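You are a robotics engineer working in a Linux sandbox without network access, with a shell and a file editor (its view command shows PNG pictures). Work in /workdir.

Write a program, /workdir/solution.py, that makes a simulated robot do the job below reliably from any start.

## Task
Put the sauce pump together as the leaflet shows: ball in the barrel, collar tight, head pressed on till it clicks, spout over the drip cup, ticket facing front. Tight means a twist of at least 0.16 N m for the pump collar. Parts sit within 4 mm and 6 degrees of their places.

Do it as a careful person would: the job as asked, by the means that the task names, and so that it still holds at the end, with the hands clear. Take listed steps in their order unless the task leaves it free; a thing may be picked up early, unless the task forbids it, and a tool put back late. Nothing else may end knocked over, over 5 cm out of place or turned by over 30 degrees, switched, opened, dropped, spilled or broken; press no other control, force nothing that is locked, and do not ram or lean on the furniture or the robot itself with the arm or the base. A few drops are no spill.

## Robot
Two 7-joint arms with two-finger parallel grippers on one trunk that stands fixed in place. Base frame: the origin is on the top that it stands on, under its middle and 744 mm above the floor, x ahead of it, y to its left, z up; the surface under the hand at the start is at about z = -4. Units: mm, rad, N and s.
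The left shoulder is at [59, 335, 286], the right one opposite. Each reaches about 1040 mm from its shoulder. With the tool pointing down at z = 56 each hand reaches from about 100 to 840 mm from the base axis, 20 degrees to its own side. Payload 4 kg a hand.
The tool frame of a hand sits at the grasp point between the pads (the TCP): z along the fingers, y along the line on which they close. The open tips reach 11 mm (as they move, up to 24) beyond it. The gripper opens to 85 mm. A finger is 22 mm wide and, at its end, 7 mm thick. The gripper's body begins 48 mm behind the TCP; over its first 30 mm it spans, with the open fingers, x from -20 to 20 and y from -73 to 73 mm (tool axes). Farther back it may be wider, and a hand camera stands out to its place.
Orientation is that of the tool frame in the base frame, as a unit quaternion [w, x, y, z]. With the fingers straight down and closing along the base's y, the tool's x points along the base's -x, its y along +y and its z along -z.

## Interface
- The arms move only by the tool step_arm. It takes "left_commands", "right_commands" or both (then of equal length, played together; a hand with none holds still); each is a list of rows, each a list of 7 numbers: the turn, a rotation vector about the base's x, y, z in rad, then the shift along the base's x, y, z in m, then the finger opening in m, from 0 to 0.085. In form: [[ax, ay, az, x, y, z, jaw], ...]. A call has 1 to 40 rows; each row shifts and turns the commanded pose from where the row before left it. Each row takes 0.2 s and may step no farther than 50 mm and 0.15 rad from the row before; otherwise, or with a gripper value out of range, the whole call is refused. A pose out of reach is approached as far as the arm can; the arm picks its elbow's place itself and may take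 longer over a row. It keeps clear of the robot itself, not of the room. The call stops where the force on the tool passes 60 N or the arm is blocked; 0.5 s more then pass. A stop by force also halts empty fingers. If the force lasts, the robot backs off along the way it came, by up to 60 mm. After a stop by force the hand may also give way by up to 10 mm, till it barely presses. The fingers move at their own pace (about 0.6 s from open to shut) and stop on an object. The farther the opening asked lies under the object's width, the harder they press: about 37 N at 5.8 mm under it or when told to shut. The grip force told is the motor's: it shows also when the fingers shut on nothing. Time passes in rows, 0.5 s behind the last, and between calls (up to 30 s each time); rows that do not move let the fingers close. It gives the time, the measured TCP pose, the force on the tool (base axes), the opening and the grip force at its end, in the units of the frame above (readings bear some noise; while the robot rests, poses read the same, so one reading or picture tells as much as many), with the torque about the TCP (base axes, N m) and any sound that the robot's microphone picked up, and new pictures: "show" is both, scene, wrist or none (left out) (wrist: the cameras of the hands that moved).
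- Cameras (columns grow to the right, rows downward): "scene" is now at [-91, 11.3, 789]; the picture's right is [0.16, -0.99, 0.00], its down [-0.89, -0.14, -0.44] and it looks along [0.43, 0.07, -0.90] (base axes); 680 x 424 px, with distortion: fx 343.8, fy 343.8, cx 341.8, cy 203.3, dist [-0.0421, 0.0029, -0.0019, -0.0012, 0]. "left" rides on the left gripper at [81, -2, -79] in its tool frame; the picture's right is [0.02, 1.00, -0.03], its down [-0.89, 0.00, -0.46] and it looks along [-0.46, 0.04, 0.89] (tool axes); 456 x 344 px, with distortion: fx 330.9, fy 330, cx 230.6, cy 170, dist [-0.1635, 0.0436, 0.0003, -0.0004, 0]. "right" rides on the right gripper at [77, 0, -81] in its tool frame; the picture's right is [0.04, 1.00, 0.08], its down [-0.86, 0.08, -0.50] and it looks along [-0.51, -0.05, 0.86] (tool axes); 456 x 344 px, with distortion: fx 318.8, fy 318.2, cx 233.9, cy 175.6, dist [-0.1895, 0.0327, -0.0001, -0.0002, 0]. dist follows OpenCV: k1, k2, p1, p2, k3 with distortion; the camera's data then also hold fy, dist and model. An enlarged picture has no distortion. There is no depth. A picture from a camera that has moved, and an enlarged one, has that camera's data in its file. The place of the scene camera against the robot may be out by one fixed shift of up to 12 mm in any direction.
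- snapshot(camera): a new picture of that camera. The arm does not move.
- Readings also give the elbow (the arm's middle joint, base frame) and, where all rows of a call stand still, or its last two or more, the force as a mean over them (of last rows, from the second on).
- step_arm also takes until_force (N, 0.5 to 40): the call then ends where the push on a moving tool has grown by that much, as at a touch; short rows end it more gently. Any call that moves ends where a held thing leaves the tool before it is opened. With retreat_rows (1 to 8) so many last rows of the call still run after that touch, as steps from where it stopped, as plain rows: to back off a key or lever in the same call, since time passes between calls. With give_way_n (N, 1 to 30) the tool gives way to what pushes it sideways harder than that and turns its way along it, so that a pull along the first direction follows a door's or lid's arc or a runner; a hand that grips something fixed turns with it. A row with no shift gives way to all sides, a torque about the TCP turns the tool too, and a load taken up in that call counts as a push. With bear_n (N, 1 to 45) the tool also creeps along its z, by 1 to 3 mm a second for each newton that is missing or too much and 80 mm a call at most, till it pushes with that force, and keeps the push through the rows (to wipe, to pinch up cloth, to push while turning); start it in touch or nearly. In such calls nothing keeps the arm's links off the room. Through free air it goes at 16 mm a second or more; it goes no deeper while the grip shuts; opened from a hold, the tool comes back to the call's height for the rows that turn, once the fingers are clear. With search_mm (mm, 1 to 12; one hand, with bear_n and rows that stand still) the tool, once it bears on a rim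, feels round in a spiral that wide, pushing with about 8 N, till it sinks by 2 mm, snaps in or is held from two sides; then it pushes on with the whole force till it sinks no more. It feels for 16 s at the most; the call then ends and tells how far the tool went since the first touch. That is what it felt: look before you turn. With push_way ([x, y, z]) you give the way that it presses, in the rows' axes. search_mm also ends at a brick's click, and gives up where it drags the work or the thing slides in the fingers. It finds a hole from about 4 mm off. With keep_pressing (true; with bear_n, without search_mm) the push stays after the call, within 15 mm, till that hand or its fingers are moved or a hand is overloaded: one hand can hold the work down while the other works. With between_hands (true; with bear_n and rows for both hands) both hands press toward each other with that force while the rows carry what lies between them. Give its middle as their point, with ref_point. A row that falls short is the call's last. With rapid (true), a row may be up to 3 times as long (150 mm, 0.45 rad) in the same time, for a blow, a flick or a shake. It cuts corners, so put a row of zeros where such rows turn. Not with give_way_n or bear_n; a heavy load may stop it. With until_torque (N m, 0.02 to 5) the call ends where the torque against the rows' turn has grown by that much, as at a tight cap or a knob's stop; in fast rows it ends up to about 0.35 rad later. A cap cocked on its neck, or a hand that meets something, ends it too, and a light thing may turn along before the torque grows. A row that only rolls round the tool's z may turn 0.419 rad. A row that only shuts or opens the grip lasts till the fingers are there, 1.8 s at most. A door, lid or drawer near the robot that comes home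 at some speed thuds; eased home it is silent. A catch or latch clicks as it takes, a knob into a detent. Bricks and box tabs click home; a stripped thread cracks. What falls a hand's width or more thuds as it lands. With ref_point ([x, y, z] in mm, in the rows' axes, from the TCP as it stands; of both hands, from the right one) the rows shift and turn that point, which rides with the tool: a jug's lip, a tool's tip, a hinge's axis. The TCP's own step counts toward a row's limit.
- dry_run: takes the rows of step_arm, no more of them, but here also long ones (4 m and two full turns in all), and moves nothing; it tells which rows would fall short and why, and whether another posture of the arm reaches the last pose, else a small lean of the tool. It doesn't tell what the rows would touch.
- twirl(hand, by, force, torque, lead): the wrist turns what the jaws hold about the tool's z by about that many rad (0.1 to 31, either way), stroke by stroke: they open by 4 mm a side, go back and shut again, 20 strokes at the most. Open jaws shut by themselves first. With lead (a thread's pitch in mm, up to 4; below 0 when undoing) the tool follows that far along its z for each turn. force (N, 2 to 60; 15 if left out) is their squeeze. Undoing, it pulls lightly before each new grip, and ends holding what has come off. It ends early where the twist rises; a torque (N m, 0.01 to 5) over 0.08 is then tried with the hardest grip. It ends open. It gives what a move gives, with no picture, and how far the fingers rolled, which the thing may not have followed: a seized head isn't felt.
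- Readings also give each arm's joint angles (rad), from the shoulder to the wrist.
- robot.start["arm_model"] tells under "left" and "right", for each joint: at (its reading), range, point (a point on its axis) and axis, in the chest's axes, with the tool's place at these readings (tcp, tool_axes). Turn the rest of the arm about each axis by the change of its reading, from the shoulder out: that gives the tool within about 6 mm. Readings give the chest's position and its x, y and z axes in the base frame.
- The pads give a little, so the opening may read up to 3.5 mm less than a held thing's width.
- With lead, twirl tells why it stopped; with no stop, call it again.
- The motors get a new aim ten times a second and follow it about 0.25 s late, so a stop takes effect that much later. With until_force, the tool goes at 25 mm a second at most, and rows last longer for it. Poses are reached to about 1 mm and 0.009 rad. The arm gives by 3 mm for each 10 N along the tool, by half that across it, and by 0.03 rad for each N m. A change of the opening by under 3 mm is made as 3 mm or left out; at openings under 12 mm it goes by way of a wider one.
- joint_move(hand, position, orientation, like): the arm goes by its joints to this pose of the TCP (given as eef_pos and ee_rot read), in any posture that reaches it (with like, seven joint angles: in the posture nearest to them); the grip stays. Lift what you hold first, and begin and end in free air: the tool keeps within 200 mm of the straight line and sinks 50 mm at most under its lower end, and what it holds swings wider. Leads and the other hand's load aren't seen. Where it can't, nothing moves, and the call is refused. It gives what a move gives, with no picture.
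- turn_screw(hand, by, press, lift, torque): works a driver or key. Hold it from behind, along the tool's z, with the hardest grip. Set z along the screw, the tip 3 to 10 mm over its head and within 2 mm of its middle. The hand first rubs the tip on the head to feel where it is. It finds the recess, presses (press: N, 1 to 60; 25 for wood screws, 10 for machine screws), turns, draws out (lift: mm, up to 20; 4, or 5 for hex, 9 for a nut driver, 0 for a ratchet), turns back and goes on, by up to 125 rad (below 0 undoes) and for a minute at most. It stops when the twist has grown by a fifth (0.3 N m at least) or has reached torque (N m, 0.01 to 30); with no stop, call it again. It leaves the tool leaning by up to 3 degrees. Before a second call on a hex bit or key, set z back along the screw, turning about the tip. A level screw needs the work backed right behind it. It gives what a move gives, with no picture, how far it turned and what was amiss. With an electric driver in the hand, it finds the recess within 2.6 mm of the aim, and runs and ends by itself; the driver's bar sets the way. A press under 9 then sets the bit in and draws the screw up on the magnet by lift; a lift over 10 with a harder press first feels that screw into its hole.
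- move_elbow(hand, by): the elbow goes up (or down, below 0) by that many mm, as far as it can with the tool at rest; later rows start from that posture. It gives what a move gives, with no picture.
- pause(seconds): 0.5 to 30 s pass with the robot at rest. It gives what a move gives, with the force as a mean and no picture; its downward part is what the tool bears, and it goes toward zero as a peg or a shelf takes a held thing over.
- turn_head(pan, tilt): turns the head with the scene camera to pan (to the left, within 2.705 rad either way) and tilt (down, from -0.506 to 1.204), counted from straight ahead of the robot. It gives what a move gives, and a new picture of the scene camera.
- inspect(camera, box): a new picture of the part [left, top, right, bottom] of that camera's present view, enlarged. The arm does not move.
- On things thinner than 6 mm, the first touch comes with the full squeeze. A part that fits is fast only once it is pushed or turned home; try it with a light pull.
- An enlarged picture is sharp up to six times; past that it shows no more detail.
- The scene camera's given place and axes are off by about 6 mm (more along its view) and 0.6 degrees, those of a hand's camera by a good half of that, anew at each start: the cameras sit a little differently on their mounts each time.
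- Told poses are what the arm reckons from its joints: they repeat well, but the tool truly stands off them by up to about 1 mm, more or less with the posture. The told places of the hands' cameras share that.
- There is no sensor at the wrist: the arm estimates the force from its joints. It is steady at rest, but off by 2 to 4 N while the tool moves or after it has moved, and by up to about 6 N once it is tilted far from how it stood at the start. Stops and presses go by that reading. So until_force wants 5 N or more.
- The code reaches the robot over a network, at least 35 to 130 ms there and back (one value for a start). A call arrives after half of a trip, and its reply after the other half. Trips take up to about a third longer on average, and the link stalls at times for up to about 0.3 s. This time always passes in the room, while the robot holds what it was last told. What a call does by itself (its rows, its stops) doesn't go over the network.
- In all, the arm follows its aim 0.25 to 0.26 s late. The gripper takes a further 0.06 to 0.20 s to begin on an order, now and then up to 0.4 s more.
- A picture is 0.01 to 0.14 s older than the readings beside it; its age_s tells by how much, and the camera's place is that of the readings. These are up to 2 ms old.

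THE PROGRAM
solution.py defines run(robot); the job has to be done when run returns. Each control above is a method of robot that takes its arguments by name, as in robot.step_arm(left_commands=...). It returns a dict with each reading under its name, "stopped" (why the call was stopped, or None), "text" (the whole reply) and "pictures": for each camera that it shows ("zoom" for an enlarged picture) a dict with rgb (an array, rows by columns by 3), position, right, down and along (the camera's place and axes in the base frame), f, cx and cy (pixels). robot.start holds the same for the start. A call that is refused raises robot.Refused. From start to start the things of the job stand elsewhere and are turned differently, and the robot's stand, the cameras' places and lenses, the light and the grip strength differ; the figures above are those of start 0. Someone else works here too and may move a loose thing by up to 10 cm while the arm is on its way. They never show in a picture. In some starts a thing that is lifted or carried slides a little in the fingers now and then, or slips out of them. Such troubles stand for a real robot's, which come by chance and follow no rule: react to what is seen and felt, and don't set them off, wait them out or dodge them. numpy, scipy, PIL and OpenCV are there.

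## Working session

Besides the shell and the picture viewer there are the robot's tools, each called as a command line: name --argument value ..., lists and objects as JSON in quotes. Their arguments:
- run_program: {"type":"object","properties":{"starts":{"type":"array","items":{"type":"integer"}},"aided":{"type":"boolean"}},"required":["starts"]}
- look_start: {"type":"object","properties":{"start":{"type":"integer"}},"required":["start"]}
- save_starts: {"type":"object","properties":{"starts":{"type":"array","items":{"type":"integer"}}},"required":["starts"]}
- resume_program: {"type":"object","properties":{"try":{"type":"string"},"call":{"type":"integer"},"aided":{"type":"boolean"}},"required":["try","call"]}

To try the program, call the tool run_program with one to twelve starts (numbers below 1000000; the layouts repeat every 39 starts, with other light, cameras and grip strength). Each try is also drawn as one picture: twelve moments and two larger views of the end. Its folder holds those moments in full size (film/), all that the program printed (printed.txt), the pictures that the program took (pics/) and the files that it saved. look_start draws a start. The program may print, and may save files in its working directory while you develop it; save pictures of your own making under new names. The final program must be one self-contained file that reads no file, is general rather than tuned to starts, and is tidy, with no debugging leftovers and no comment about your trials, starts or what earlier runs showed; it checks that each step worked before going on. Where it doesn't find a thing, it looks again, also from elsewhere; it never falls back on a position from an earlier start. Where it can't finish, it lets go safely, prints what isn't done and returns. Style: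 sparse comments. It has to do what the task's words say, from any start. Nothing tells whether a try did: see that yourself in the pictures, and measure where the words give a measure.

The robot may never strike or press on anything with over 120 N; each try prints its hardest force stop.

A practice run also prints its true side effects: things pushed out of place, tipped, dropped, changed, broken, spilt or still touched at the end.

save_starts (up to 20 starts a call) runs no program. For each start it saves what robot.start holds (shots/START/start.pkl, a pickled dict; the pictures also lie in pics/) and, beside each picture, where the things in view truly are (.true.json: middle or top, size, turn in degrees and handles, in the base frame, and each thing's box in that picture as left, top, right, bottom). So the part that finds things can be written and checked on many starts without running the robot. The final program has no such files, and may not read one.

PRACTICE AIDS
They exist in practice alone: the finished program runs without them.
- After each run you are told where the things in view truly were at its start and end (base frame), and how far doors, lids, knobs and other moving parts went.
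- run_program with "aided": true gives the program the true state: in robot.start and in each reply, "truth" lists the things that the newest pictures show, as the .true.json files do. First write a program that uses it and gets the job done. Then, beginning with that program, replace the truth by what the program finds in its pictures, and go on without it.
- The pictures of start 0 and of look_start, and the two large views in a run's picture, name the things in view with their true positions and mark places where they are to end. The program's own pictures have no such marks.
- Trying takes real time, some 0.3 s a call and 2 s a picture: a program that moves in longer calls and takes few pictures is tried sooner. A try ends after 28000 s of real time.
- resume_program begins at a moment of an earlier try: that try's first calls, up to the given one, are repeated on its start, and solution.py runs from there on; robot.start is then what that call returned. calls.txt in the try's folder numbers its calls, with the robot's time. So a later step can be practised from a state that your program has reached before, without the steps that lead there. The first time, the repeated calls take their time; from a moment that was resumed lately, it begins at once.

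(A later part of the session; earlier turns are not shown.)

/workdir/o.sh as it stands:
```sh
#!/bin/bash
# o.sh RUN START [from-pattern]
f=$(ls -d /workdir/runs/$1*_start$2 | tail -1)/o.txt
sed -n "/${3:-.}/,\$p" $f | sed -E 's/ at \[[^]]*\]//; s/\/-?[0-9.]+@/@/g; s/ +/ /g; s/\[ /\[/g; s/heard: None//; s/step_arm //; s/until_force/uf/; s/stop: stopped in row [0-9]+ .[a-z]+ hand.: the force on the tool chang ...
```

resume_program --try "034_start6" --call 500 --aided true

```text
start 6: the program ran to its end; ended at 1070 s after 441 calls; force stops 0; side effects: none; picture: runs/035_start6/film.png
truly, at the start (base frame, mm): square sauce pot middle [669.0, 129.0, 44.0], turned -102.0 degrees; sauce pot lid middle [389.0, 341.0, 7.0], turned 119.0 degrees; pump barrel middle [289.0, -74.0, 64.0], turned 73.0 degrees; valve ball middle [191.0, -40.0, 5.0], turned -84.0 degrees; pump spring middle [374.0, 200.0, 16.0], turned -114.0 degrees; pump plunger middle [340.0, -112.0, 27.0], turned -41.0 degrees; drip cup middle [113.0, -117.0, 6.0], turned -117.0 degrees; oyster sauce ticket middle [670.0, 355.0, 21.0], turned 88.0 degrees; pump collar middle [143.0, 40.0, 8.0], turned -94.0 degrees; pump head middle [218.0, -224.0, 6.0], turned -167.0 degrees; leaflet middle [517.0, -143.0, 128.0], turned -123.0 degrees; ticket rest middle [670.0, 355.0, 0.0], turned -92.0 degrees; draining board middle [250.0, -57.0, 15.0], turned -137.0 degrees; tasting cups carton middle [291.0, -434.0, 95.0], turned -119.0 degrees; tasting cups carton middle [858.0, 279.0, 95.0], turned -154.0 degrees
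truly, at the end (base frame, mm): square sauce pot middle [399.0, 111.0, 50.0], turned -40.0 degrees; sauce pot lid middle [401.0, 110.0, 110.0], turned 140.0 degrees; pump barrel middle [400.0, 111.0, 75.0], turned 59.0 degrees; pump plunger middle [403.0, 109.0, 156.0], turned -66.0 degrees; drip cup middle [113.0, -117.0, 6.0], turned -117.0 degrees; oyster sauce ticket middle [670.0, 355.0, 21.0], turned 88.0 degrees; pump collar middle [401.0, 110.0, 129.0], turned 80.0 degrees; pump head middle [533.0, 287.0, 4.0], turned -166.0 degrees; ticket rest middle [670.0, 355.0, 0.0], turned -92.0 degrees; draining board middle [250.0, -57.0, 15.0], turned -137.0 degrees
Trouble with the head: the left hand did not arrive (stopped in row 5 (left hand): the held thing left the tool; the commanded pose is now the measured one).
Trouble with the head: the head does not line up.
Trouble with the head: the right hand did not arrive (out of reach).
Trouble with the head: the right hand did not arrive (out of reach).
Trouble with the head: the right hand did not arrive (out of reach).
Trouble with the head: the right hand did not arrive (out of reach).
Stopped because the head could not be put in its place. Not done: head, cup, ticket.
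```

```bash
cd /workdir && W=130 ./o.sh 035 6 | grep -v -E "slide|NONE" | head -70
```

```text
[473 0s 219r] STEP head
[473 0s 219r] miss head 419.3 -187.0 38.5
[475 0s 220r] plan head 0.1r left cost 6.2 grip 3.2 tilt 24 roll -0.1
[485 564s 236r] m1 head 0.87 s0.85@0.5 l0.89@0.7 tilt 0.5 err [5.7 -1.1 0.7]
[487 568s 239r] left {'uf': 8.0} pos [227.6, -259.5, 26.9] F [-0.9, -0.3, 5.0] open 47.2 stop: 
[491 572s 243r] left {} pos [219.6, -251.3, 182.0] F [0.7, 0.7, 2.7] open 26.8 stop: stopped in row 5 (left hand): the held thing 
[491 572s 243r] PRINT Trouble with the head: the left hand did not arrive (stopped in row 5 (left hand): the held thing left the t
[494 573s 245r] m2 head 0.02 s0.00@1.0 r0.00@1.0 tilt 1.2 err [100.7 334.8 190.4]
[513 584s 267r] m3 head 0.42 s0.52@1.0 l0.35@1.0 tilt 1.6 err [-5.8 -0.7 1.1]
[517 596s 273r] m4 head 0.29 s0.51@0.9 l0.19@0.9 tilt 1.1 err [-5.3 -0.1 3.6]
[519 596s 280r] m5 head 0.34 s0.33@0.9 l0.34@0.9 tilt 176.3 err [-1.7 -2. 4.1]
[523 602s 282r] m6 head 0.36 s0.35@0.9 l0.37@0.9 tilt 174.0 err [-2.1 -3.3 3.2]
[525 602s 284r] m7 head 0.22 s0.29@0.9 l0.17@0.9 tilt 177.1 err [-4.5 0.3 5.5]
[527 602s 290r] m8 head 0.41 s0.43@0.9 l0.39@0.9 tilt 88.2 err [6.4 -0.9 5.6]
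[531 608s 293r] m9 head 0.40 s0.41@1.0 l0.38@0.9 tilt 87.6 err [6.7 -0.4 5.9]
[533 608s 299r] m10 head 0.77 s0.83@1.0 l0.74@0.9 tilt 92.4 err [-3.3 0.1 5.7]
[533 608s 299r] miss head 380.3 -197.0 110.0
[535 608s 301r] plan head 0.1r right cost 84.0 grip 61.3 tilt 12 roll 0.7
[543 629s 316r] m11 head 0.66 s0.78@0.7 l0.60@1.0 r0.72@0.9 tilt 93.0 err [-3.1 -0. 5.6]
[545 634s 319r] right {'uf': 8.0} pos [275.3, -209.3, 20.4] F [0.0, 0.6, 0.4] open 22.4 stop: 
[550 646s 335r] right {'uf': 6.0} pos [430.5, 333.7, 23.2] F [1.1, 0.0, 0.6] open 9.6 stop: 
[555 650s 340r] m12 head 0.03 s0.63@0.5 l0.01@1.0 r0.14@0.9 tilt 37.6 err [-6.8 -8.1 7.1]
[562 657s 346r] m13 head 0.13 s0.09@1.0 l0.11@1.0 r0.19@1.0 tilt 36.6 err [-0.1 -8.7 8. ]
[580 668s 370r] m14 head 0.19 s0.62@1.0 l0.08@1.0 tilt 1.9 err [-0.1 -3.9 2.1]
[582 668s 377r] m15 head 0.27 s0.33@1.0 l0.24@1.0 tilt 177.7 err [4.6 -1.7 3.1]
[584 668s 384r] m16 head 0.34 s0.31@1.0 l0.33@1.0 tilt 87.8 err [5.8 6.4 4.6]
[588 686s 390r] m17 head 0.36 s0.35@1.0 l0.34@0.9 tilt 87.2 err [4.4 5.3 5.7]
[590 686s 391r] m18 head 0.13 s0.23@1.0 l0.07@0.9 tilt 90.8 err [-7.1 -6.2 9.6]
[592 686s 398r] m19 head 0.72 s0.82@1.0 l0.68@0.9 tilt 92.1 err [-0.8 -3.5 2.8]
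[592 686s 398r] miss head 241.3 -199.8 92.1
[594 686s 400r] plan head 0.0r left cost 37.9 grip 2.7 tilt 12 roll 1.0
[599 697s 406r] m20 head 0.72 s0.81@0.9 l0.70@1.0 tilt 93.2 err [-0.3 -2. 4.8]
[601 701s 409r] left {'uf': 8.0} pos [378.4, 377.4, 18.7] F [0.6, 0.8, 3.2] open 22.8 stop: 
[606 709s 419r] left {'uf': 6.0} pos [570.1, 555.6, 15.2] F [2.6, -2.3, 6.3] open 8.8 stop: 
[611 713s 424r] m21 head 0.20 s0.30@0.9 l0.26@0.9 r0.08@0.9 tilt 46.7 err [-8.8 -7.1 12.8]
[618 720s 431r] m22 head 0.13 s0.26@0.9 l0.11@1.0 r0.07@0.9 tilt 47.5 err [-5.2 -8.9 9.4]
[619 720s 432r] DRY left hand would fall short: row 18, 19 (row 18: joint 6, 7 at its end (1 is at the shoulder); short by 10.0 mm
[620 720s 432r] DRY left hand would fall short: row 10, 11 (row 10: joint 6, 7 at its end (1 is at the shoulder); short by 60.0 mm
[621 720s 433r] DRY left hand would fall short: row 9, 10, 11, 12 (row 9: joint 6, 7 at its end (1 is at the shoulder); short by 1
[622 720s 433r] DRY left hand would fall short: row 9, 10, 11, 12 (row 9: joint 6, 7 at its end (1 is at the shoulder); short by 5
[643 742s 467r] m23 head 0.32 s0.37@1.0 l0.58@0.8 r0.17@1.0 tilt 3.2 err [-0.5 -0.5 2.2]
[648 752s 472r] m24 head 0.22 s0.37@1.0 l0.20@0.9 r0.18@1.0 tilt 4.1 err [0. -0.3 2. ]
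[651 752s 474r] m25 head 0.17 s0.32@1.0 l0.11@0.9 r0.20@1.0 tilt 1.7 err [-2.4 -1.7 1.2]
[654 752s 481r] m26 head 0.18 s0.14@1.0 l0.36@0.8 r0.14@1.0 tilt 178.0 err [-1.5 -3. 2. ]
[657 752s 488r] m27 head 0.30 s0.34@1.0 l0.35@0.9 r0.21@1.0 tilt 87.2 err [5.3 -1. 5.1]
[662 762s 491r] m28 head 0.32 s0.35@1.0 l0.39@0.9 r0.20@1.0 tilt 87.2 err [5.9 -0.9 5.5]
[665 762s 498r] m29 head 0.49 s0.46@1.0 l0.69@0.9 r0.37@1.0 tilt 92.5 err [-2.7 -1.5 5.1]
[668 762s 552r] settle s1 53cpu 3
[671 762s 572r] m30 head 0.72 s0.80@1.0 l0.74@0.9 r0.66@1.0 tilt 93.1 err [-2.5 -0.9 5.4]
[671 762s 572r] miss head 417.6 -197.4 107.7
[673 762s 573r] plan head 0.0r left cost 6.4 grip 3.7 tilt 24 roll -0.4
[679 802s 579r] m31 head 0.71 s0.81@1.0 l0.73@0.9 r0.64@1.0 tilt 93.3 err [-1.7 -0.1 5.2]
[681 807s 582r] left {'uf': 8.0} pos [604.1, 568.2, 20.5] F [-2.2, 2.3, 2.1] open 22.8 stop: 
[683 810s 585r] plan head 0.0r right cost 4.1 grip 1.3 tilt 17 roll -0.4
[686 815s 591r] left {'uf': 6.0} pos [454.5, 397.2, 15.2] F [-0.3, -0.4, 6.1] open 9.2 stop: 
[690 819s 596r] m32 head 0.82 s0.83@1.0 l0.81@1.0 tilt 8.3 err [-2.4 -2.3 2. ]
[690 819s 596r] miss head 210.9 -185.1 114.8
[692 819s 597r] plan head 0.0r right cost 4.2 grip 1.3 tilt 14 roll -0.6
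[703 842s 614r] m33 head 0.80 s0.84@0.6 l0.78@0.9 r0.92@0.9 tilt 2.0 err [-1.5 -3.8 1.2]
[703 842s 615r] plan head 0.0r right cost 3.0 grip 1.3 tilt 12 roll -0.7
[708 844s 618r] m34 head 0.81 s0.88@0.5 l0.77@0.9 r0.92@0.9 tilt 0.3 err [-1.6 -3.6 0.4]
[710 847s 620r] right {'uf': 8.0} pos [390.5, 326.4, 26.3] F [-0.5, -0.4, 1.2] open 47.2 stop: 
[717 856s 633r] m35 head 0.73 s0.84@0.7 l0.67@0.9 r0.82@0.8 tilt 0.3 err [3.4 -4.4 -3.4]
[721 858s 641r] m36 head 0.73 s0.82@0.7 l0.67@0.8 r0.82@0.8 tilt 0.7 err [2.7 -4.8 -2.9]
[725 861s 648r] m37 head 0.73 s0.83@0.7 l0.68@0.8 r0.81@0.8 tilt 0.3 err [1.7 -3.3 -0.9]
[729 863s 656r] m38 head 0.74 s0.82@0.7 l0.68@0.8 r0.81@0.8 tilt 0.4 err [2.8 -3.9 -2. ]
[733 866s 663r] m39 head 0.73 s0.79@0.7 l0.68@0.8 r0.81@0.8 tilt 0.5 err [1.4 -3.6 -1.6]
[733 866s 663r] PRINT Trouble with the head: the head does not line up.
[738 869s 673r] m40 head 0.74 s0.81@0.7 l0.69@0.8 r0.80@0.8 tilt 0.2 err [1.9 -3.5 -1.6]
[740 873s 682r] right {'uf': 6.0} pos [397.7, 121.6, 223.1] F [0.7, -1.0, 1.2] open 32.8 TOUCH 
```

```bash
cd /workdir && W=150 ./o.sh 035 6 "m35 head" | grep -v -E "NONE" | head -48; grep -A22 -E "^(71[3-9]|72[0-9]|73[0-9]) step" runs/035_start6/texts.txt | grep -E "^[0-9]+ [js]|right_(eef|ee_rot)" | cut -c1-80 | paste - - - | sed -E 's/right_//g'
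```

```text
[717 856s 633r] m35 head 0.73 s0.84@0.7 l0.67@0.9 r0.82@0.8 tilt 0.3 err [3.4 -4.4 -3.4]
[717 856s 634r] slide [-4.1 -0.1 3.3] [0.1 -0.1 0.6]
[721 858s 641r] m36 head 0.73 s0.82@0.7 l0.67@0.8 r0.82@0.8 tilt 0.7 err [2.7 -4.8 -2.9]
[721 858s 641r] slide [0.7 0.1 -0.8] [-0.2 0.3 -0.2]
[725 861s 648r] m37 head 0.73 s0.83@0.7 l0.68@0.8 r0.81@0.8 tilt 0.3 err [1.7 -3.3 -0.9]
[725 861s 648r] slide [2.1 -0.4 -0.5] [0.5 -0.2 0.2]
[729 863s 656r] m38 head 0.74 s0.82@0.7 l0.68@0.8 r0.81@0.8 tilt 0.4 err [2.8 -3.9 -2. ]
[729 863s 656r] slide [-1.5 0.3 0.2] [-0.3 0.1 -0.1]
[733 866s 663r] m39 head 0.73 s0.79@0.7 l0.68@0.8 r0.81@0.8 tilt 0.5 err [1.4 -3.6 -1.6]
[733 866s 663r] slide [1.2 0.1 -0.9] [0.3 -0.3 0.2]
[733 866s 663r] PRINT Trouble with the head: the head does not line up.
[738 869s 673r] m40 head 0.74 s0.81@0.7 l0.69@0.8 r0.80@0.8 tilt 0.2 err [1.9 -3.5 -1.6]
[738 869s 673r] slide [-0.2 -0.2 0.3] [0.3 0.1 -0.1]
[740 873s 682r] right {'uf': 6.0} pos [397.7, 121.6, 223.1] F [0.7, -1.0, 1.2] open 32.8 TOUCH 
[740 873s 682r] GAP 7.132840963358916
[741 874s 684r] right {'uf': 6.0} pos [397.7, 121.7, 223.0] F [0.1, -2.0, 0.3] open 32.8 TOUCH 
[741 874s 684r] GAP 7.032840963358922
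[742 875s 687r] right {'uf': 6.0} pos [397.7, 121.8, 222.9] F [-0.4, -0.2, -0.2] open 32.8 TOUCH 
[742 875s 687r] GAP 6.932840963358927
[743 877s 693r] right {'uf': 36} pos [394.6, 124.0, 201.5] F [-3.9, 3.8, 6.2] open 32.8 stop: 
[743 877s 693r] GAP -14.467159036641078
[747 878s 699r] m41 head 0.11 s0.13@0.8 l0.06@0.9 r0.37@0.7 tilt 7.6 err [-18.8 11.9 31.7]
[750 878s 705r] m42 head 0.78 s0.76@0.7 l0.80@0.7 r0.80@1.0 tilt 60.4 err [4.3 -4.5 -1.4]
[753 885s 717r] miss head 17.1 -21.8 60.4
[755 885s 719r] plan head 0.1r right cost 3.8 grip 1.5 tilt 12 roll -1.7
[761 892s 727r] m43 head 0.00 s-0.00@0.8 l-0.00@1.0 r0.00@0.9 tilt 59.6 err [50.6 -78.6 137.7]
[768 898s 732r] m44 head 0.00 s0.00@0.9 l-0.00@0.9 r0.00@0.9 tilt 60.6 err [60.1 -80.8 128.5]
[788 910s 758r] m45 head 0.74 s0.86@1.0 l0.82@1.0 r0.16@0.3 tilt 4.1 err [0.5 -3.2 0.8]
[790 910s 759r] m46 head 0.71 s0.70@0.6 l0.71@0.6 tilt 2.5 err [57.3 -53.8 2.7]
[790 910s 761r] plan head 1.1r right cost 12.1 grip 5.5 tilt 16 roll 1.4
[798 932s 775r] m47 head 0.78 s0.83@0.6 l0.76@1.0 r0.83@0.8 tilt 4.3 err [1.4 -4.1 -0. ]
[800 936s 778r] right {'uf': 8.0} pos [351.8, 193.5, 30.9] F [-0.3, -0.2, 1.0] open 46.8 stop: 
[807 944s 790r] m48 head 0.66 s0.81@0.5 l0.67@0.8 r0.65@0.8 tilt 0.5 err [1.9 -3.1 0. ]
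[807 944s 790r] slide [-0.9 0.1 -0.4] [0.6 -0.1 0.3]
[811 946s 799r] m49 head 0.64 s0.80@0.5 l0.68@0.8 r0.61@0.8 tilt 0.0 err [1.9 -3.6 0.2]
[811 946s 799r] slide [-0.3 -0.2 -0.3] [0.2 0. -0.1]
[813 950s 809r] right {'uf': 6.0} pos [392.9, 124.2, 221.3] F [-0.3, 0.6, 1.1] open 33.2 TOUCH 
[813 950s 809r] GAP 7.413709351286116
[814 951s 813r] right {'uf': 6.0} pos [392.9, 124.6, 220.9] F [-0.1, 0.1, 1.0] open 33.2 TOUCH 
[814 951s 813r] GAP 7.01370935128611
[815 952s 816r] right {'uf': 6.0} pos [392.6, 124.8, 220.9] F [-0.1, -0.1, -0.1] open 33.2 TOUCH 
[815 952s 816r] GAP 7.01370935128611
[816 954s 822r] right {'uf': 36} pos [389.6, 127.6, 198.8] F [-0.8, 2.5, 1.7] open 33.2 stop: 
[816 954s 822r] GAP -15.086290648713884
[821 956s 831r] m50 head 0.07 s0.02@0.6 l0.00@0.8 r0.35@0.8 tilt 7.8 err [-14.7 8.1 27.2]
[824 956s 837r] m51 head 0.80 s0.78@0.5 l0.80@0.6 r0.82@1.0 tilt 56.5 err [4.4 -5.1 -0.8]
[829 962s 848r] m52 head -0.00 s0.00@0.6 l-0.00@1.0 r-0.00@1.0 tilt 56.4 err [64.6 -55.4 138. ]
[836 968s 855r] m53 head -0.00 s0.00@0.9 l-0.00@0.9 r0.00@1.0 tilt 56.0 err [65.6 -65.8 132.2]
714 step_arm {} t: 856.1	eef_pos: [402.9, 114.8, 233.4]	ee_rot: [-0.1, 0.324, 0.94, 0.034]
718 step_arm {} t: 858.5	eef_pos: [398.3, 119.0, 237.9]	ee_rot: [-0.101, 0.312, 0.944, 0.037]
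722 step_arm {} t: 860.9	eef_pos: [398.1, 121.9, 238.0]	ee_rot: [-0.097, 0.309, 0.945, 0.034]
726 step_arm {} t: 863.3	eef_pos: [398.7, 119.6, 236.5]	ee_rot: [-0.099, 0.313, 0.944, 0.037]
730 step_arm {} t: 865.7	eef_pos: [397.3, 121.6, 236.7]	ee_rot: [-0.098, 0.308, 0.946, 0.033]
734 step_arm {} t: 868.1	eef_pos: [397.5, 121.4, 237.0]	ee_rot: [-0.097, 0.309, 0.945, 0.034]
735 step_arm {} t: 869.1	eef_pos: [397.5, 119.4, 237.0]	ee_rot: [-0.098, 0.313, 0.944, 0.038]
739 step_arm {} t: 871.6	eef_pos: [397.6, 121.1, 237.0]	ee_rot: [-0.099, 0.308, 0.946, 0.038]
740 step_arm {'until_force': 6.0} t: 873.2		
```

```bash
cd /workdir && ls && wc -l src/* && cat ap.sh && cat o.sh && cat build.py
```

```text
__pycache__
a.txt
ap.sh
b.txt
ba.py
ba0.pkl
ba2.py
build.py
col.pkl
dev.py
ds.py
ed.py
hooks.py
jd.py
mont.py
mv.py
neg.py
o.sh
p_find.py
p_survey.py
pc.py
pics
probe2.py
probe_lib.py
pv.py
resume.txt
runs
shots
solution.py
src
st.py
start0
t1.py
t10.py
t11.py
t12.py
t13.py
t14.py
t15.py
t16.py
t16b.py
t17.py
t18.py
t19.py
t2.py
t20.py
t21.py
t22.py
t23.py
t24.py
t25.py
t26.py
t3.py
t4.py
t5.py
t6.py
t7.py
t8.py
t9.py
truth.py
v
   378 src/10_geometry.py
   135 src/20_models.py
   374 src/30_vision.py
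   172 src/40_world.py
   209 src/50_robot.py
   159 src/55_motion.py
   269 src/60_sight.py
   105 src/70_plan.py
   374 src/80_task.py
  2175 total
#!/bin/bash
# apply edit script from stdin, then dev build
cd /workdir && python3 -c "import sys; from ed import *; exec(sys.stdin.read())" && python3 build.py hooks.py "$@" && python3 -m pyflakes solution.py 2>/dev/null | grep -v -E "redefinition|imported but|unable" ; python3 -c "import ast;ast.parse(open('/workdir/solution.py').read())"
#!/bin/bash
# o.sh RUN START [from-pattern]
f=$(ls -d /workdir/runs/$1*_start$2 | tail -1)/o.txt
sed -n "/${3:-.}/,\$p" $f | sed -E 's/ at \[[^]]*\]//; s/\/-?[0-9.]+@/@/g; s/ +/ /g; s/\[ /\[/g; s/heard: None//; s/step_arm //; s/until_force/uf/; s/stop: stopped in row [0-9]+ .[a-z]+ hand.: the force on the tool changed by as m?u?c?h?/TOUCH/' | cut -c1-${W:-170}
import glob,sys
def text(extra=()):
    return ''.join(open(f).read() for f in sorted(glob.glob('/workdir/src/[0-9]*.py')))+''.join('\n'+open(f).read() for f in extra)
if __name__=='__main__':
    open('/workdir/solution.py','w').write(text(sys.argv[1:]))
```

```bash
cd /workdir && cat src/80_task*
```

```text
# ---------------------------------------------------------------- the job

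# The leaflet's steps: the part, the thing that takes it and its place there; the heights over that place
# at which it is lined up and from which on it is caught there; and the push in N that it is set in with.
Step = namedtuple("Step", "part parent place hover catch push")
STEPS = [
    Step("pot", "stand", (0, 0, 5.3), 90, 0, 6),
    Step("lid", "pot", (0, 0, 95.2), 25, 0, 6),
    Step("barrel", "lid", (0, 0, -85.5), 128, 0, 6),
    Step("ball", "barrel", (0, 0, 60), 84, 0, 6),
    Step("spring", "barrel", (0, 0, 75), 66, 0, 6),
    Step("plunger", "barrel", (0, 0, 111), 31, 13, 20),
    Step("collar", "lid", (0, 0, 17.2), 86, 14, 6),
    Step("head", "plunger", (0, 0, 57.2), 21, 4.5, 36),
    Step("cup", "stand", (-95, 0, 5.3), 15, 0, 6),
    Step("ticket", "stand", (-48.6, -100, 7), 24, 0, 6),
]
PARTS = [step.part for step in STEPS]
HIDDEN = "ball", "spring"
TOUCH = 6.0
GIVE = 0.45  # mm that the arm and the grip may yield for each N

Home = namedtuple("Home", "at tool")  # the poses of a part and of the tool when it was picked up


class Seat:
    """The pose that a part is to take, and the height that the fingers have to stay above."""

    def __init__(self, step, at, symmetry, rim):
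        self.step, self.at, self.symmetry, self.rim = step, at, symmetry, rim

    def tool_pose(self, at, tool, jaw):
        T = at @ tool
        return shifted(T, EZ * max(0, self.rim + 1.5 - hand_model("hand", jaw).moved(T).foot))

    def options(self, arm, tool, jaw):
        if self.step.push > TOUCH and norm(tool[:2, 3]) > 30:
            return []
        poses = [at @ tool for at in spins(self.at, self.symmetry)]
        rise = (self.tool_pose(self.at, tool, jaw) - poses[0])[:3, 3]
        return [(arm, shifted(T, rise)) for T in poses]

    def miss(self, body):
        """How far a body's top is off sideways and upward, and by what angle it is turned."""
        error = inverse(nearest_spin(self.at, body.at, self.symmetry)) @ body.at
        top = EZ * body.height
        offset = apply(error, top) - top
        return norm(offset[:2]), offset[2], norm(rotvec_of(error[:3, :3]))


class Job:
    def __init__(self, robot):
        self.rig, self.world = Rig(robot), World()
        self.mover = Mover(self.rig, self.world)
        self.sight = Sight(self.rig, self.world, self.mover)
        self.done, self.homes, self.fastened = [], {}, set()

    def seat(self, step):
        parent, place = self.world[step.parent], np.multiply(step.place, self.world.scale)
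        origin, yaw = apply(parent.at, (*place[:2], parent.height)) + EZ * (place[2] - parent.height), parent.yaw
        if step.part == "head":
            yaw = heading(origin - self.seat(STEPS[PARTS.index("cup")]).at[:3, 3])
        rim = parent.top if step.parent == "barrel" else self.world.table
        return Seat(step, upright(origin, yaw), symmetry_of(step.part), rim)

    def pick(self, name, seat):
        """Takes a part, if possible in a grip that suits its seat."""
        for _ in range(4):
            body = self.world[name]
            plan = seat and plan_transfer(self.mover, body, seat) or plan_transfer(self.mover, body, None)
            if not plan:
                if is_near(self.sight.refresh(name).at, body.at, 4, 0.5):
                    self.drag(self.world[name])
                raise Trouble(f"there was no way to grip the {name}")
            arm, grip = plan.arm, plan.grip
            lift = EZ * (body.top + 20 - hand_model("hand", grip.jaw).moved(plan.pick).foot)
            self.mover.bring(arm, shifted(plan.pick, lift), grip.jaw)
            seen = self.sight.refresh(name)
            target = nearest_spin(seen.at, body.at, symmetry_of(name)) @ inverse(body.at) @ plan.pick
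            if is_near(shifted(target, lift), arm.aim, 5, 0.1):
                break
        else:
            raise Trouble(f"the {name} does not stay in one place")
        arm.move([shifted(target, lift)])
        if arm.lower(target, TOUCH + 2) < 2:
            arm.set_jaw(max(grip.width - 6, 0))
        if not arm.is_gripping or abs(arm.opening - grip.width) > 4:
            self.mover.failures.append((arm, target))
            arm.set_jaw(grip.jaw)
            arm.move([shifted(target, lift)], stride=15)
            raise Trouble(f"the fingers did not get hold of the {name}")
        arm.load = seen.moved(inverse(target) @ seen.at)
        self.homes[name] = Home(self.world.bodies.pop(name).at, target)
        arm.move([shifted(target, lift)], stride=12)
        return arm

    def line_up(self, arm, seat, T):
        """Holds the part over its seat, measures both, and returns the seat and the tool's pose at it."""
        for attempt in range(5):
            at = nearest_spin(seat.at, T @ arm.load.at, seat.symmetry)
            hover = shifted(at, EZ * seat.step.hover * self.world.scale) @ inverse(arm.load.at)
            settled = attempt and is_near(hover, arm.aim, 2, 0.02)
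            if is_near(hover, shifted(arm.aim, EZ * (hover - arm.aim)[2, 3]), 10, 0.2):
                arm.move([hover], stride=15)
            else:
                self.mover.bring(arm, hover)
            if not arm.is_gripping:
                raise Trouble(f"the {arm.load.name} slipped out")
            if settled:
                return seat, seat.tool_pose(at, inverse(arm.load.at), arm.opening)
            before = arm.load.at
            self.sight.measure_held(arm, seat.step.parent)
            log('slide',(arm.load.at-before)[:3,3],np.degrees(rotvec_of(arm.load.at[:3,:3]@before[:3,:3].T)))
            if not is_near(arm.load.at, before, 40, 0.2):
                raise Trouble(f"the {arm.load.name} has turned in the fingers")
            seat = self.seat(seat.step) if seat.step.parent else seat
        raise Trouble(f"the {arm.load.name} does not line up")

    def insert(self, arm, seat, T):
        """Lowers the held part into a seat. Returns whether it has yet to fall the rest of the way."""
        step = seat.step
        for attempt in range(3):
            seat, T = self.line_up(arm, seat, T)
            falls, self.rig.sounds = seat.miss(arm.load.moved(T @ arm.load.at))[1] > 1, ""
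            bottom = T if falls else shifted(T, -EZ * (2 + GIVE * step.push))
            if step.push > TOUCH:
                for _ in range(3):
                    arm.lower(bottom, TOUCH); log('GAP',(arm.at - T)[2, 3])
            arm.lower(bottom, step.push)
            log('GAP',(arm.at - T)[2, 3])
            if attempt and (arm.at - T)[2, 3] > step.catch + 2:
                arm.follow([], rest=2, bear_n=min(step.push + 4 * attempt, 45), search_mm=3, push_way=[0, 0, -1])
                arm.lower(shifted(arm.aim, EZ * (bottom - arm.aim)[2, 3]), step.push)
            gap = (arm.at - T)[2, 3]
            if step.push > TOUCH:
                arm.move([arm.at], stride=15)
                with suppress(Trouble):
                    self.sight.measure_held(arm, None)
                gap = seat.miss(arm.held)[1]
            if self.heard_click():
                self.fastened.add(step.part)
            if gap <= step.catch + 2 or step.part in self.fastened:
                return falls
            arm.rise(8)
        raise Trouble(f"the {step.part} does not go in")

    def heard_click(self):
        return "snap" in self.rig.sounds or "click" in self.rig.sounds

    def deliver(self, arm, seat):
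        """Puts the held part into a seat, or aside if this grip does not allow that."""
        for gap in 14, 6:
            jaw = max(arm.opening + gap, 12.5)
            T = self.mover.best_pose(seat.options(arm, inverse(arm.load.at), arm.opening), jaw)[2]
            if T is not None:
                falls = self.insert(arm, seat, T)
                body = self.let_go(arm, jaw)
                if falls:
                    self.world.put(body.moved(nearest_spin(seat.at, body.at, 0)))
                return
        self.set_down(arm, seat)

    def set_down(self, arm, seat=None):
        """Lowers the held part onto a free place, if possible one from where it can be taken to its seat."""
        load, jaw, options = arm.load, max(arm.opening + 12, 12.5), []
        body = load.moved(self.homes[load.name].tool @ load.at if load.name in SLENDER else pose(R=righted(load)))
        centred = shifted(body.at, -np.r_[body.middle[:2], body.foot])
        spots = self.world.free_spots(body.reach + 20)
        for at in [at @ centred for spot in spots for at in spins(pose(spot), 8)]:
            T = at @ inverse(load.at)
            option = arm, shifted(T, EZ * max(self.world.table + 1.2 - hand_model("hand", jaw).moved(T).foot, 0))
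            if self.mover.best_pose([option], jaw, limit=6)[1]:
                options.append(option)
                if seat and len(options) < 16 and plan_transfer(self.mover, load.moved(at), seat):
                    options = [option]
                    break
        _, T = self.mover.visit(options, arm.jaw, lift=30)
        arm.lower(shifted(T, -2 * EZ), TOUCH)
        self.sight.refresh(self.let_go(arm, jaw).name)

    def let_go(self, arm, jaw):
        body, arm.load = arm.held, None
        self.world.put(body)
        arm.set_jaw(jaw)
        arm.draw_back(max(body.top + 20 - arm.bodies()[0].foot, 20))
        return body

    def put_back(self, arm):
        """Gets rid of a held part: where it stood before, on a free place, or straight down."""
        name = arm.load.name
        with suppress(Trouble):
            self.deliver(arm, Seat(Step(name, None, None, 50, 0, TOUCH), self.homes[name].at, 1, self.world.table))
        if arm.load:
            with suppress(Trouble):
                self.set_down(arm)
        if arm.load:
            arm.lower(shifted(arm.aim, EZ * (self.world.table - arm.held.foot)), TOUCH)
            self.let_go(arm, arm.opening + 12)

    def from_above(self, at, symmetry, opening, jaw, ignored, lift):
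        """Brings a hand straight over a pose. Returns it and the tool pose that puts its fingertips there."""
        poses = [spin @ pose(EZ * fingertip(opening), DOWN) for spin in spins(at, symmetry)]
        return self.mover.visit(list(itertools.product(self.rig.arms, poses)), jaw, ignored, lift)

    def straddle(self, body, at):
        """Sets the open fingers round a part of the pump that is to be turned about an upright pose."""
        hold = HOLDS[body.name][0]
        width, tips = hold.width * body.scale, shifted(at, EZ * hold.floor * body.scale)
        arm, T = self.from_above(tips, 2 * symmetry_of(body.name), width, width + 16, [body.name, "plunger"], 35)
        if arm.lower(T, TOUCH + 2) > 2:
            arm.rise(35)
            raise Trouble(f"the fingers met something on their way to the {body.name}")
        return arm, width

    def tighten(self, collar):
        arm, _ = self.straddle(collar, pose(collar.origin))
        reply = self.rig.call("twirl", hand=arm.side, by=24, force=25, torque=0.4, lead=4)
        arm.aim, arm.samples, arm.jaw = arm.at, 1, min(arm.opening, 85.0)
        if "rose to the torque" in reply["text"]:
            self.fastened.add("collar")
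        arm.rise(40)
        self.follow_pump()

    def follow_pump(self):
        """Measures the pump again after it has shifted within the play of its well."""
        before = self.world["lid"]
        after, score, _ = self.sight.measure(before, self.mover.busy, rise=0)
        change = upright(after.origin * (1, 1, 0), after.yaw) @ inverse(upright(before.origin * (1, 1, 0), before.yaw))
        for name in PARTS[:PARTS.index("collar")] if score > Sight.LIKELY else ():
            self.world.put(self.world[name].moved(change @ self.world[name].at))

    def press(self, body, seat):
        """Presses a part home from the top with shut fingertips."""
        arm, T = self.from_above(shifted(seat.at, EZ * (body.top - seat.at[2, 3])), 0, 0, 0, [body.name], 20)
        arm.lower(shifted(T, -8 * EZ), TOUCH)
        self.rig.sounds = ""
        for force in (20, 32, 45):
            if not self.heard_click():
                arm.follow([], rest=8, bear_n=force)
        self.fastened.add(body.name)
        arm.move([shifted(T, 25 * EZ)], stride=15)
        arm.set_jaw(60)

    def drag(self, body):
        """Slides a part under the shut fingertips to where there is more room round it."""
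        way = self.world.way_out(body, self.rig.fixtures)
        arm, T = self.from_above(pose((*body.middle[:2], body.top)), 0, 0, 0, [body.name], 15)
        arm.lower(shifted(T, EZ * (body.foot - body.top)), TOUCH)
        arm.follow([shifted(arm.aim, way)], stride=3, bear_n=TOUCH)
        arm.rise(15 + (T - arm.aim)[2, 3])
        self.world.put(body.moved(shifted(body.at, way)))
        self.mover.park(arm)
        self.sight.refresh(body.name)

    def swivel(self, head, angle):
        arm, width = self.straddle(head, upright(head.origin, head.yaw))
        arm.set_jaw(width - 3)
        arm.move([pose(arm.aim[:3, 3], turn(EZ * angle) @ arm.aim[:3, :3])])
        arm.set_jaw(width + 16)
        arm.rise(40)

    def clear_way(self, step):
        """Puts aside the loose parts that lie where this one has to go."""
        ghost = self.world[step.part].moved(self.seat(step).at)
        for body in self.world.without(step.part, *self.done):
            if body.name in PARTS and ghost.clearance(body.cloud * (1, 1, 0) + EZ * ghost.foot) < 4 and step.parent == "stand":
                self.set_down(self.pick(body.name, None))

    def locate(self, step):
        """Where a part is. One that was put in its seat or lost on the way is looked for there first."""
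        name, seat = step.part, self.seat(step)
        body, seated = self.world.bodies.get(name), Body(name, SHAPES[name], seat.at, self.world.scale)
        if body and seat.miss(body)[0] > 15:
            return body
        if name in HIDDEN:
            if name in self.sight.contents(self.world["barrel"]):
                self.world.put(seated)
                return seated
        elif body:
            return self.sight.refresh(name)
        elif name in self.homes and self.sight.update(seated, Sight.SURE):
            return self.world[name]
        return self.sight.search(name)

    def advance(self, step):
        """Does the next thing that a step needs. Returns whether it is complete."""
        name = step.part
        for arm in self.rig.arms:
            if arm.load and arm.load.name == name:
                self.deliver(arm, self.seat(step))
            elif arm.load:
                self.set_down(arm)
        body, seat = self.locate(step), self.seat(step)
        aside, above, angle = seat.miss(body)
        log('miss',name,round(aside,1),round(above,1),round(np.degrees(angle),1))
        askew = wrap(heading(seat.at[:3, 0]) - body.yaw)
        caught = step.catch and aside < 12 and body.axis[2] > 0.98 and -12 < above < step.catch + 3
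        if not caught and (aside > 3.5 or angle > 0.075 or abs(above) > 3.5):
            self.sight.check([part for part in PARTS if part != name and part not in self.done])
            self.clear_way(step)
            self.deliver(self.pick(name, seat), seat)
        elif name == "collar" and (above > 3 or name not in self.fastened):
            self.tighten(body)
        elif caught and (above > 4 if name in self.fastened else above > 2.5 or name == "head"):
            self.press(body, seat)
        elif name == "head" and abs(askew) > 0.05:
            self.swivel(body, askew)
        else:
            self.world.put(body.moved(shifted(body.at, -above * EZ)))
            return True
        return False

    def install(self, step):
        troubles = []
        for _ in range(14):
            try:
                if self.advance(step):
                    return
            except Trouble as trouble:
                print(f"Trouble with the {step.part}: {trouble}.")
                troubles.append(str(trouble))
                self.check_grip(give_up=len(troubles) % 3 == 0)
                if troubles.count(troubles[-1]) == (2 if isinstance(trouble, Missing) else 4):
                    break
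        raise Trouble(f"the {step.part} could not be put in its place")

    def check_grip(self, give_up):
        for arm in self.rig.arms:
            if arm.load:
                arm.set_jaw(arm.jaw)
                if not arm.is_gripping:
                    arm.load = None
                elif give_up:
                    with suppress(Trouble):
                        self.put_back(arm)

    def prepare(self):
        self.rig.turn_head(0.0, 1.02)
        self.sight.calibrate(self.sight.survey())
        self.sight.find(["board", "pot", "lid", "barrel", "collar", "head", "cup", "ticket", "plunger", "spring", "ball"],
                        self.sight.survey())
        if "ticket" in self.world.bodies:
            ticket = self.world["ticket"]
            under = upright((*ticket.origin[:2], self.world.table), ticket.yaw)
            self.sight.update(Body("rest", SHAPES["rest"], under, self.world.scale))

    def assemble(self):
        for step in STEPS[len(self.done):]:
            self.install(step)
            self.done.append(step.part)
        for step in reversed(STEPS[PARTS.index("head"):]):
            self.mover.park_all()
            self.done.remove(step.part)
            self.install(step)
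            self.done.append(step.part)

    def finish(self):
        """Sets down whatever a hand still holds and takes both hands away."""
        with suppress(Trouble):
            self.check_grip(give_up=True)
        for arm in self.rig.arms:
            with suppress(Trouble):
                self.mover.park(arm)


def run(robot):
    job = Job(robot)
    try:
        job.prepare()
        job.assemble()
    except Trouble as trouble:
        print(f"Stopped because {trouble}. Not done: {', '.join(part for part in PARTS if part not in job.done)}.")
    finally:
        job.finish()
```

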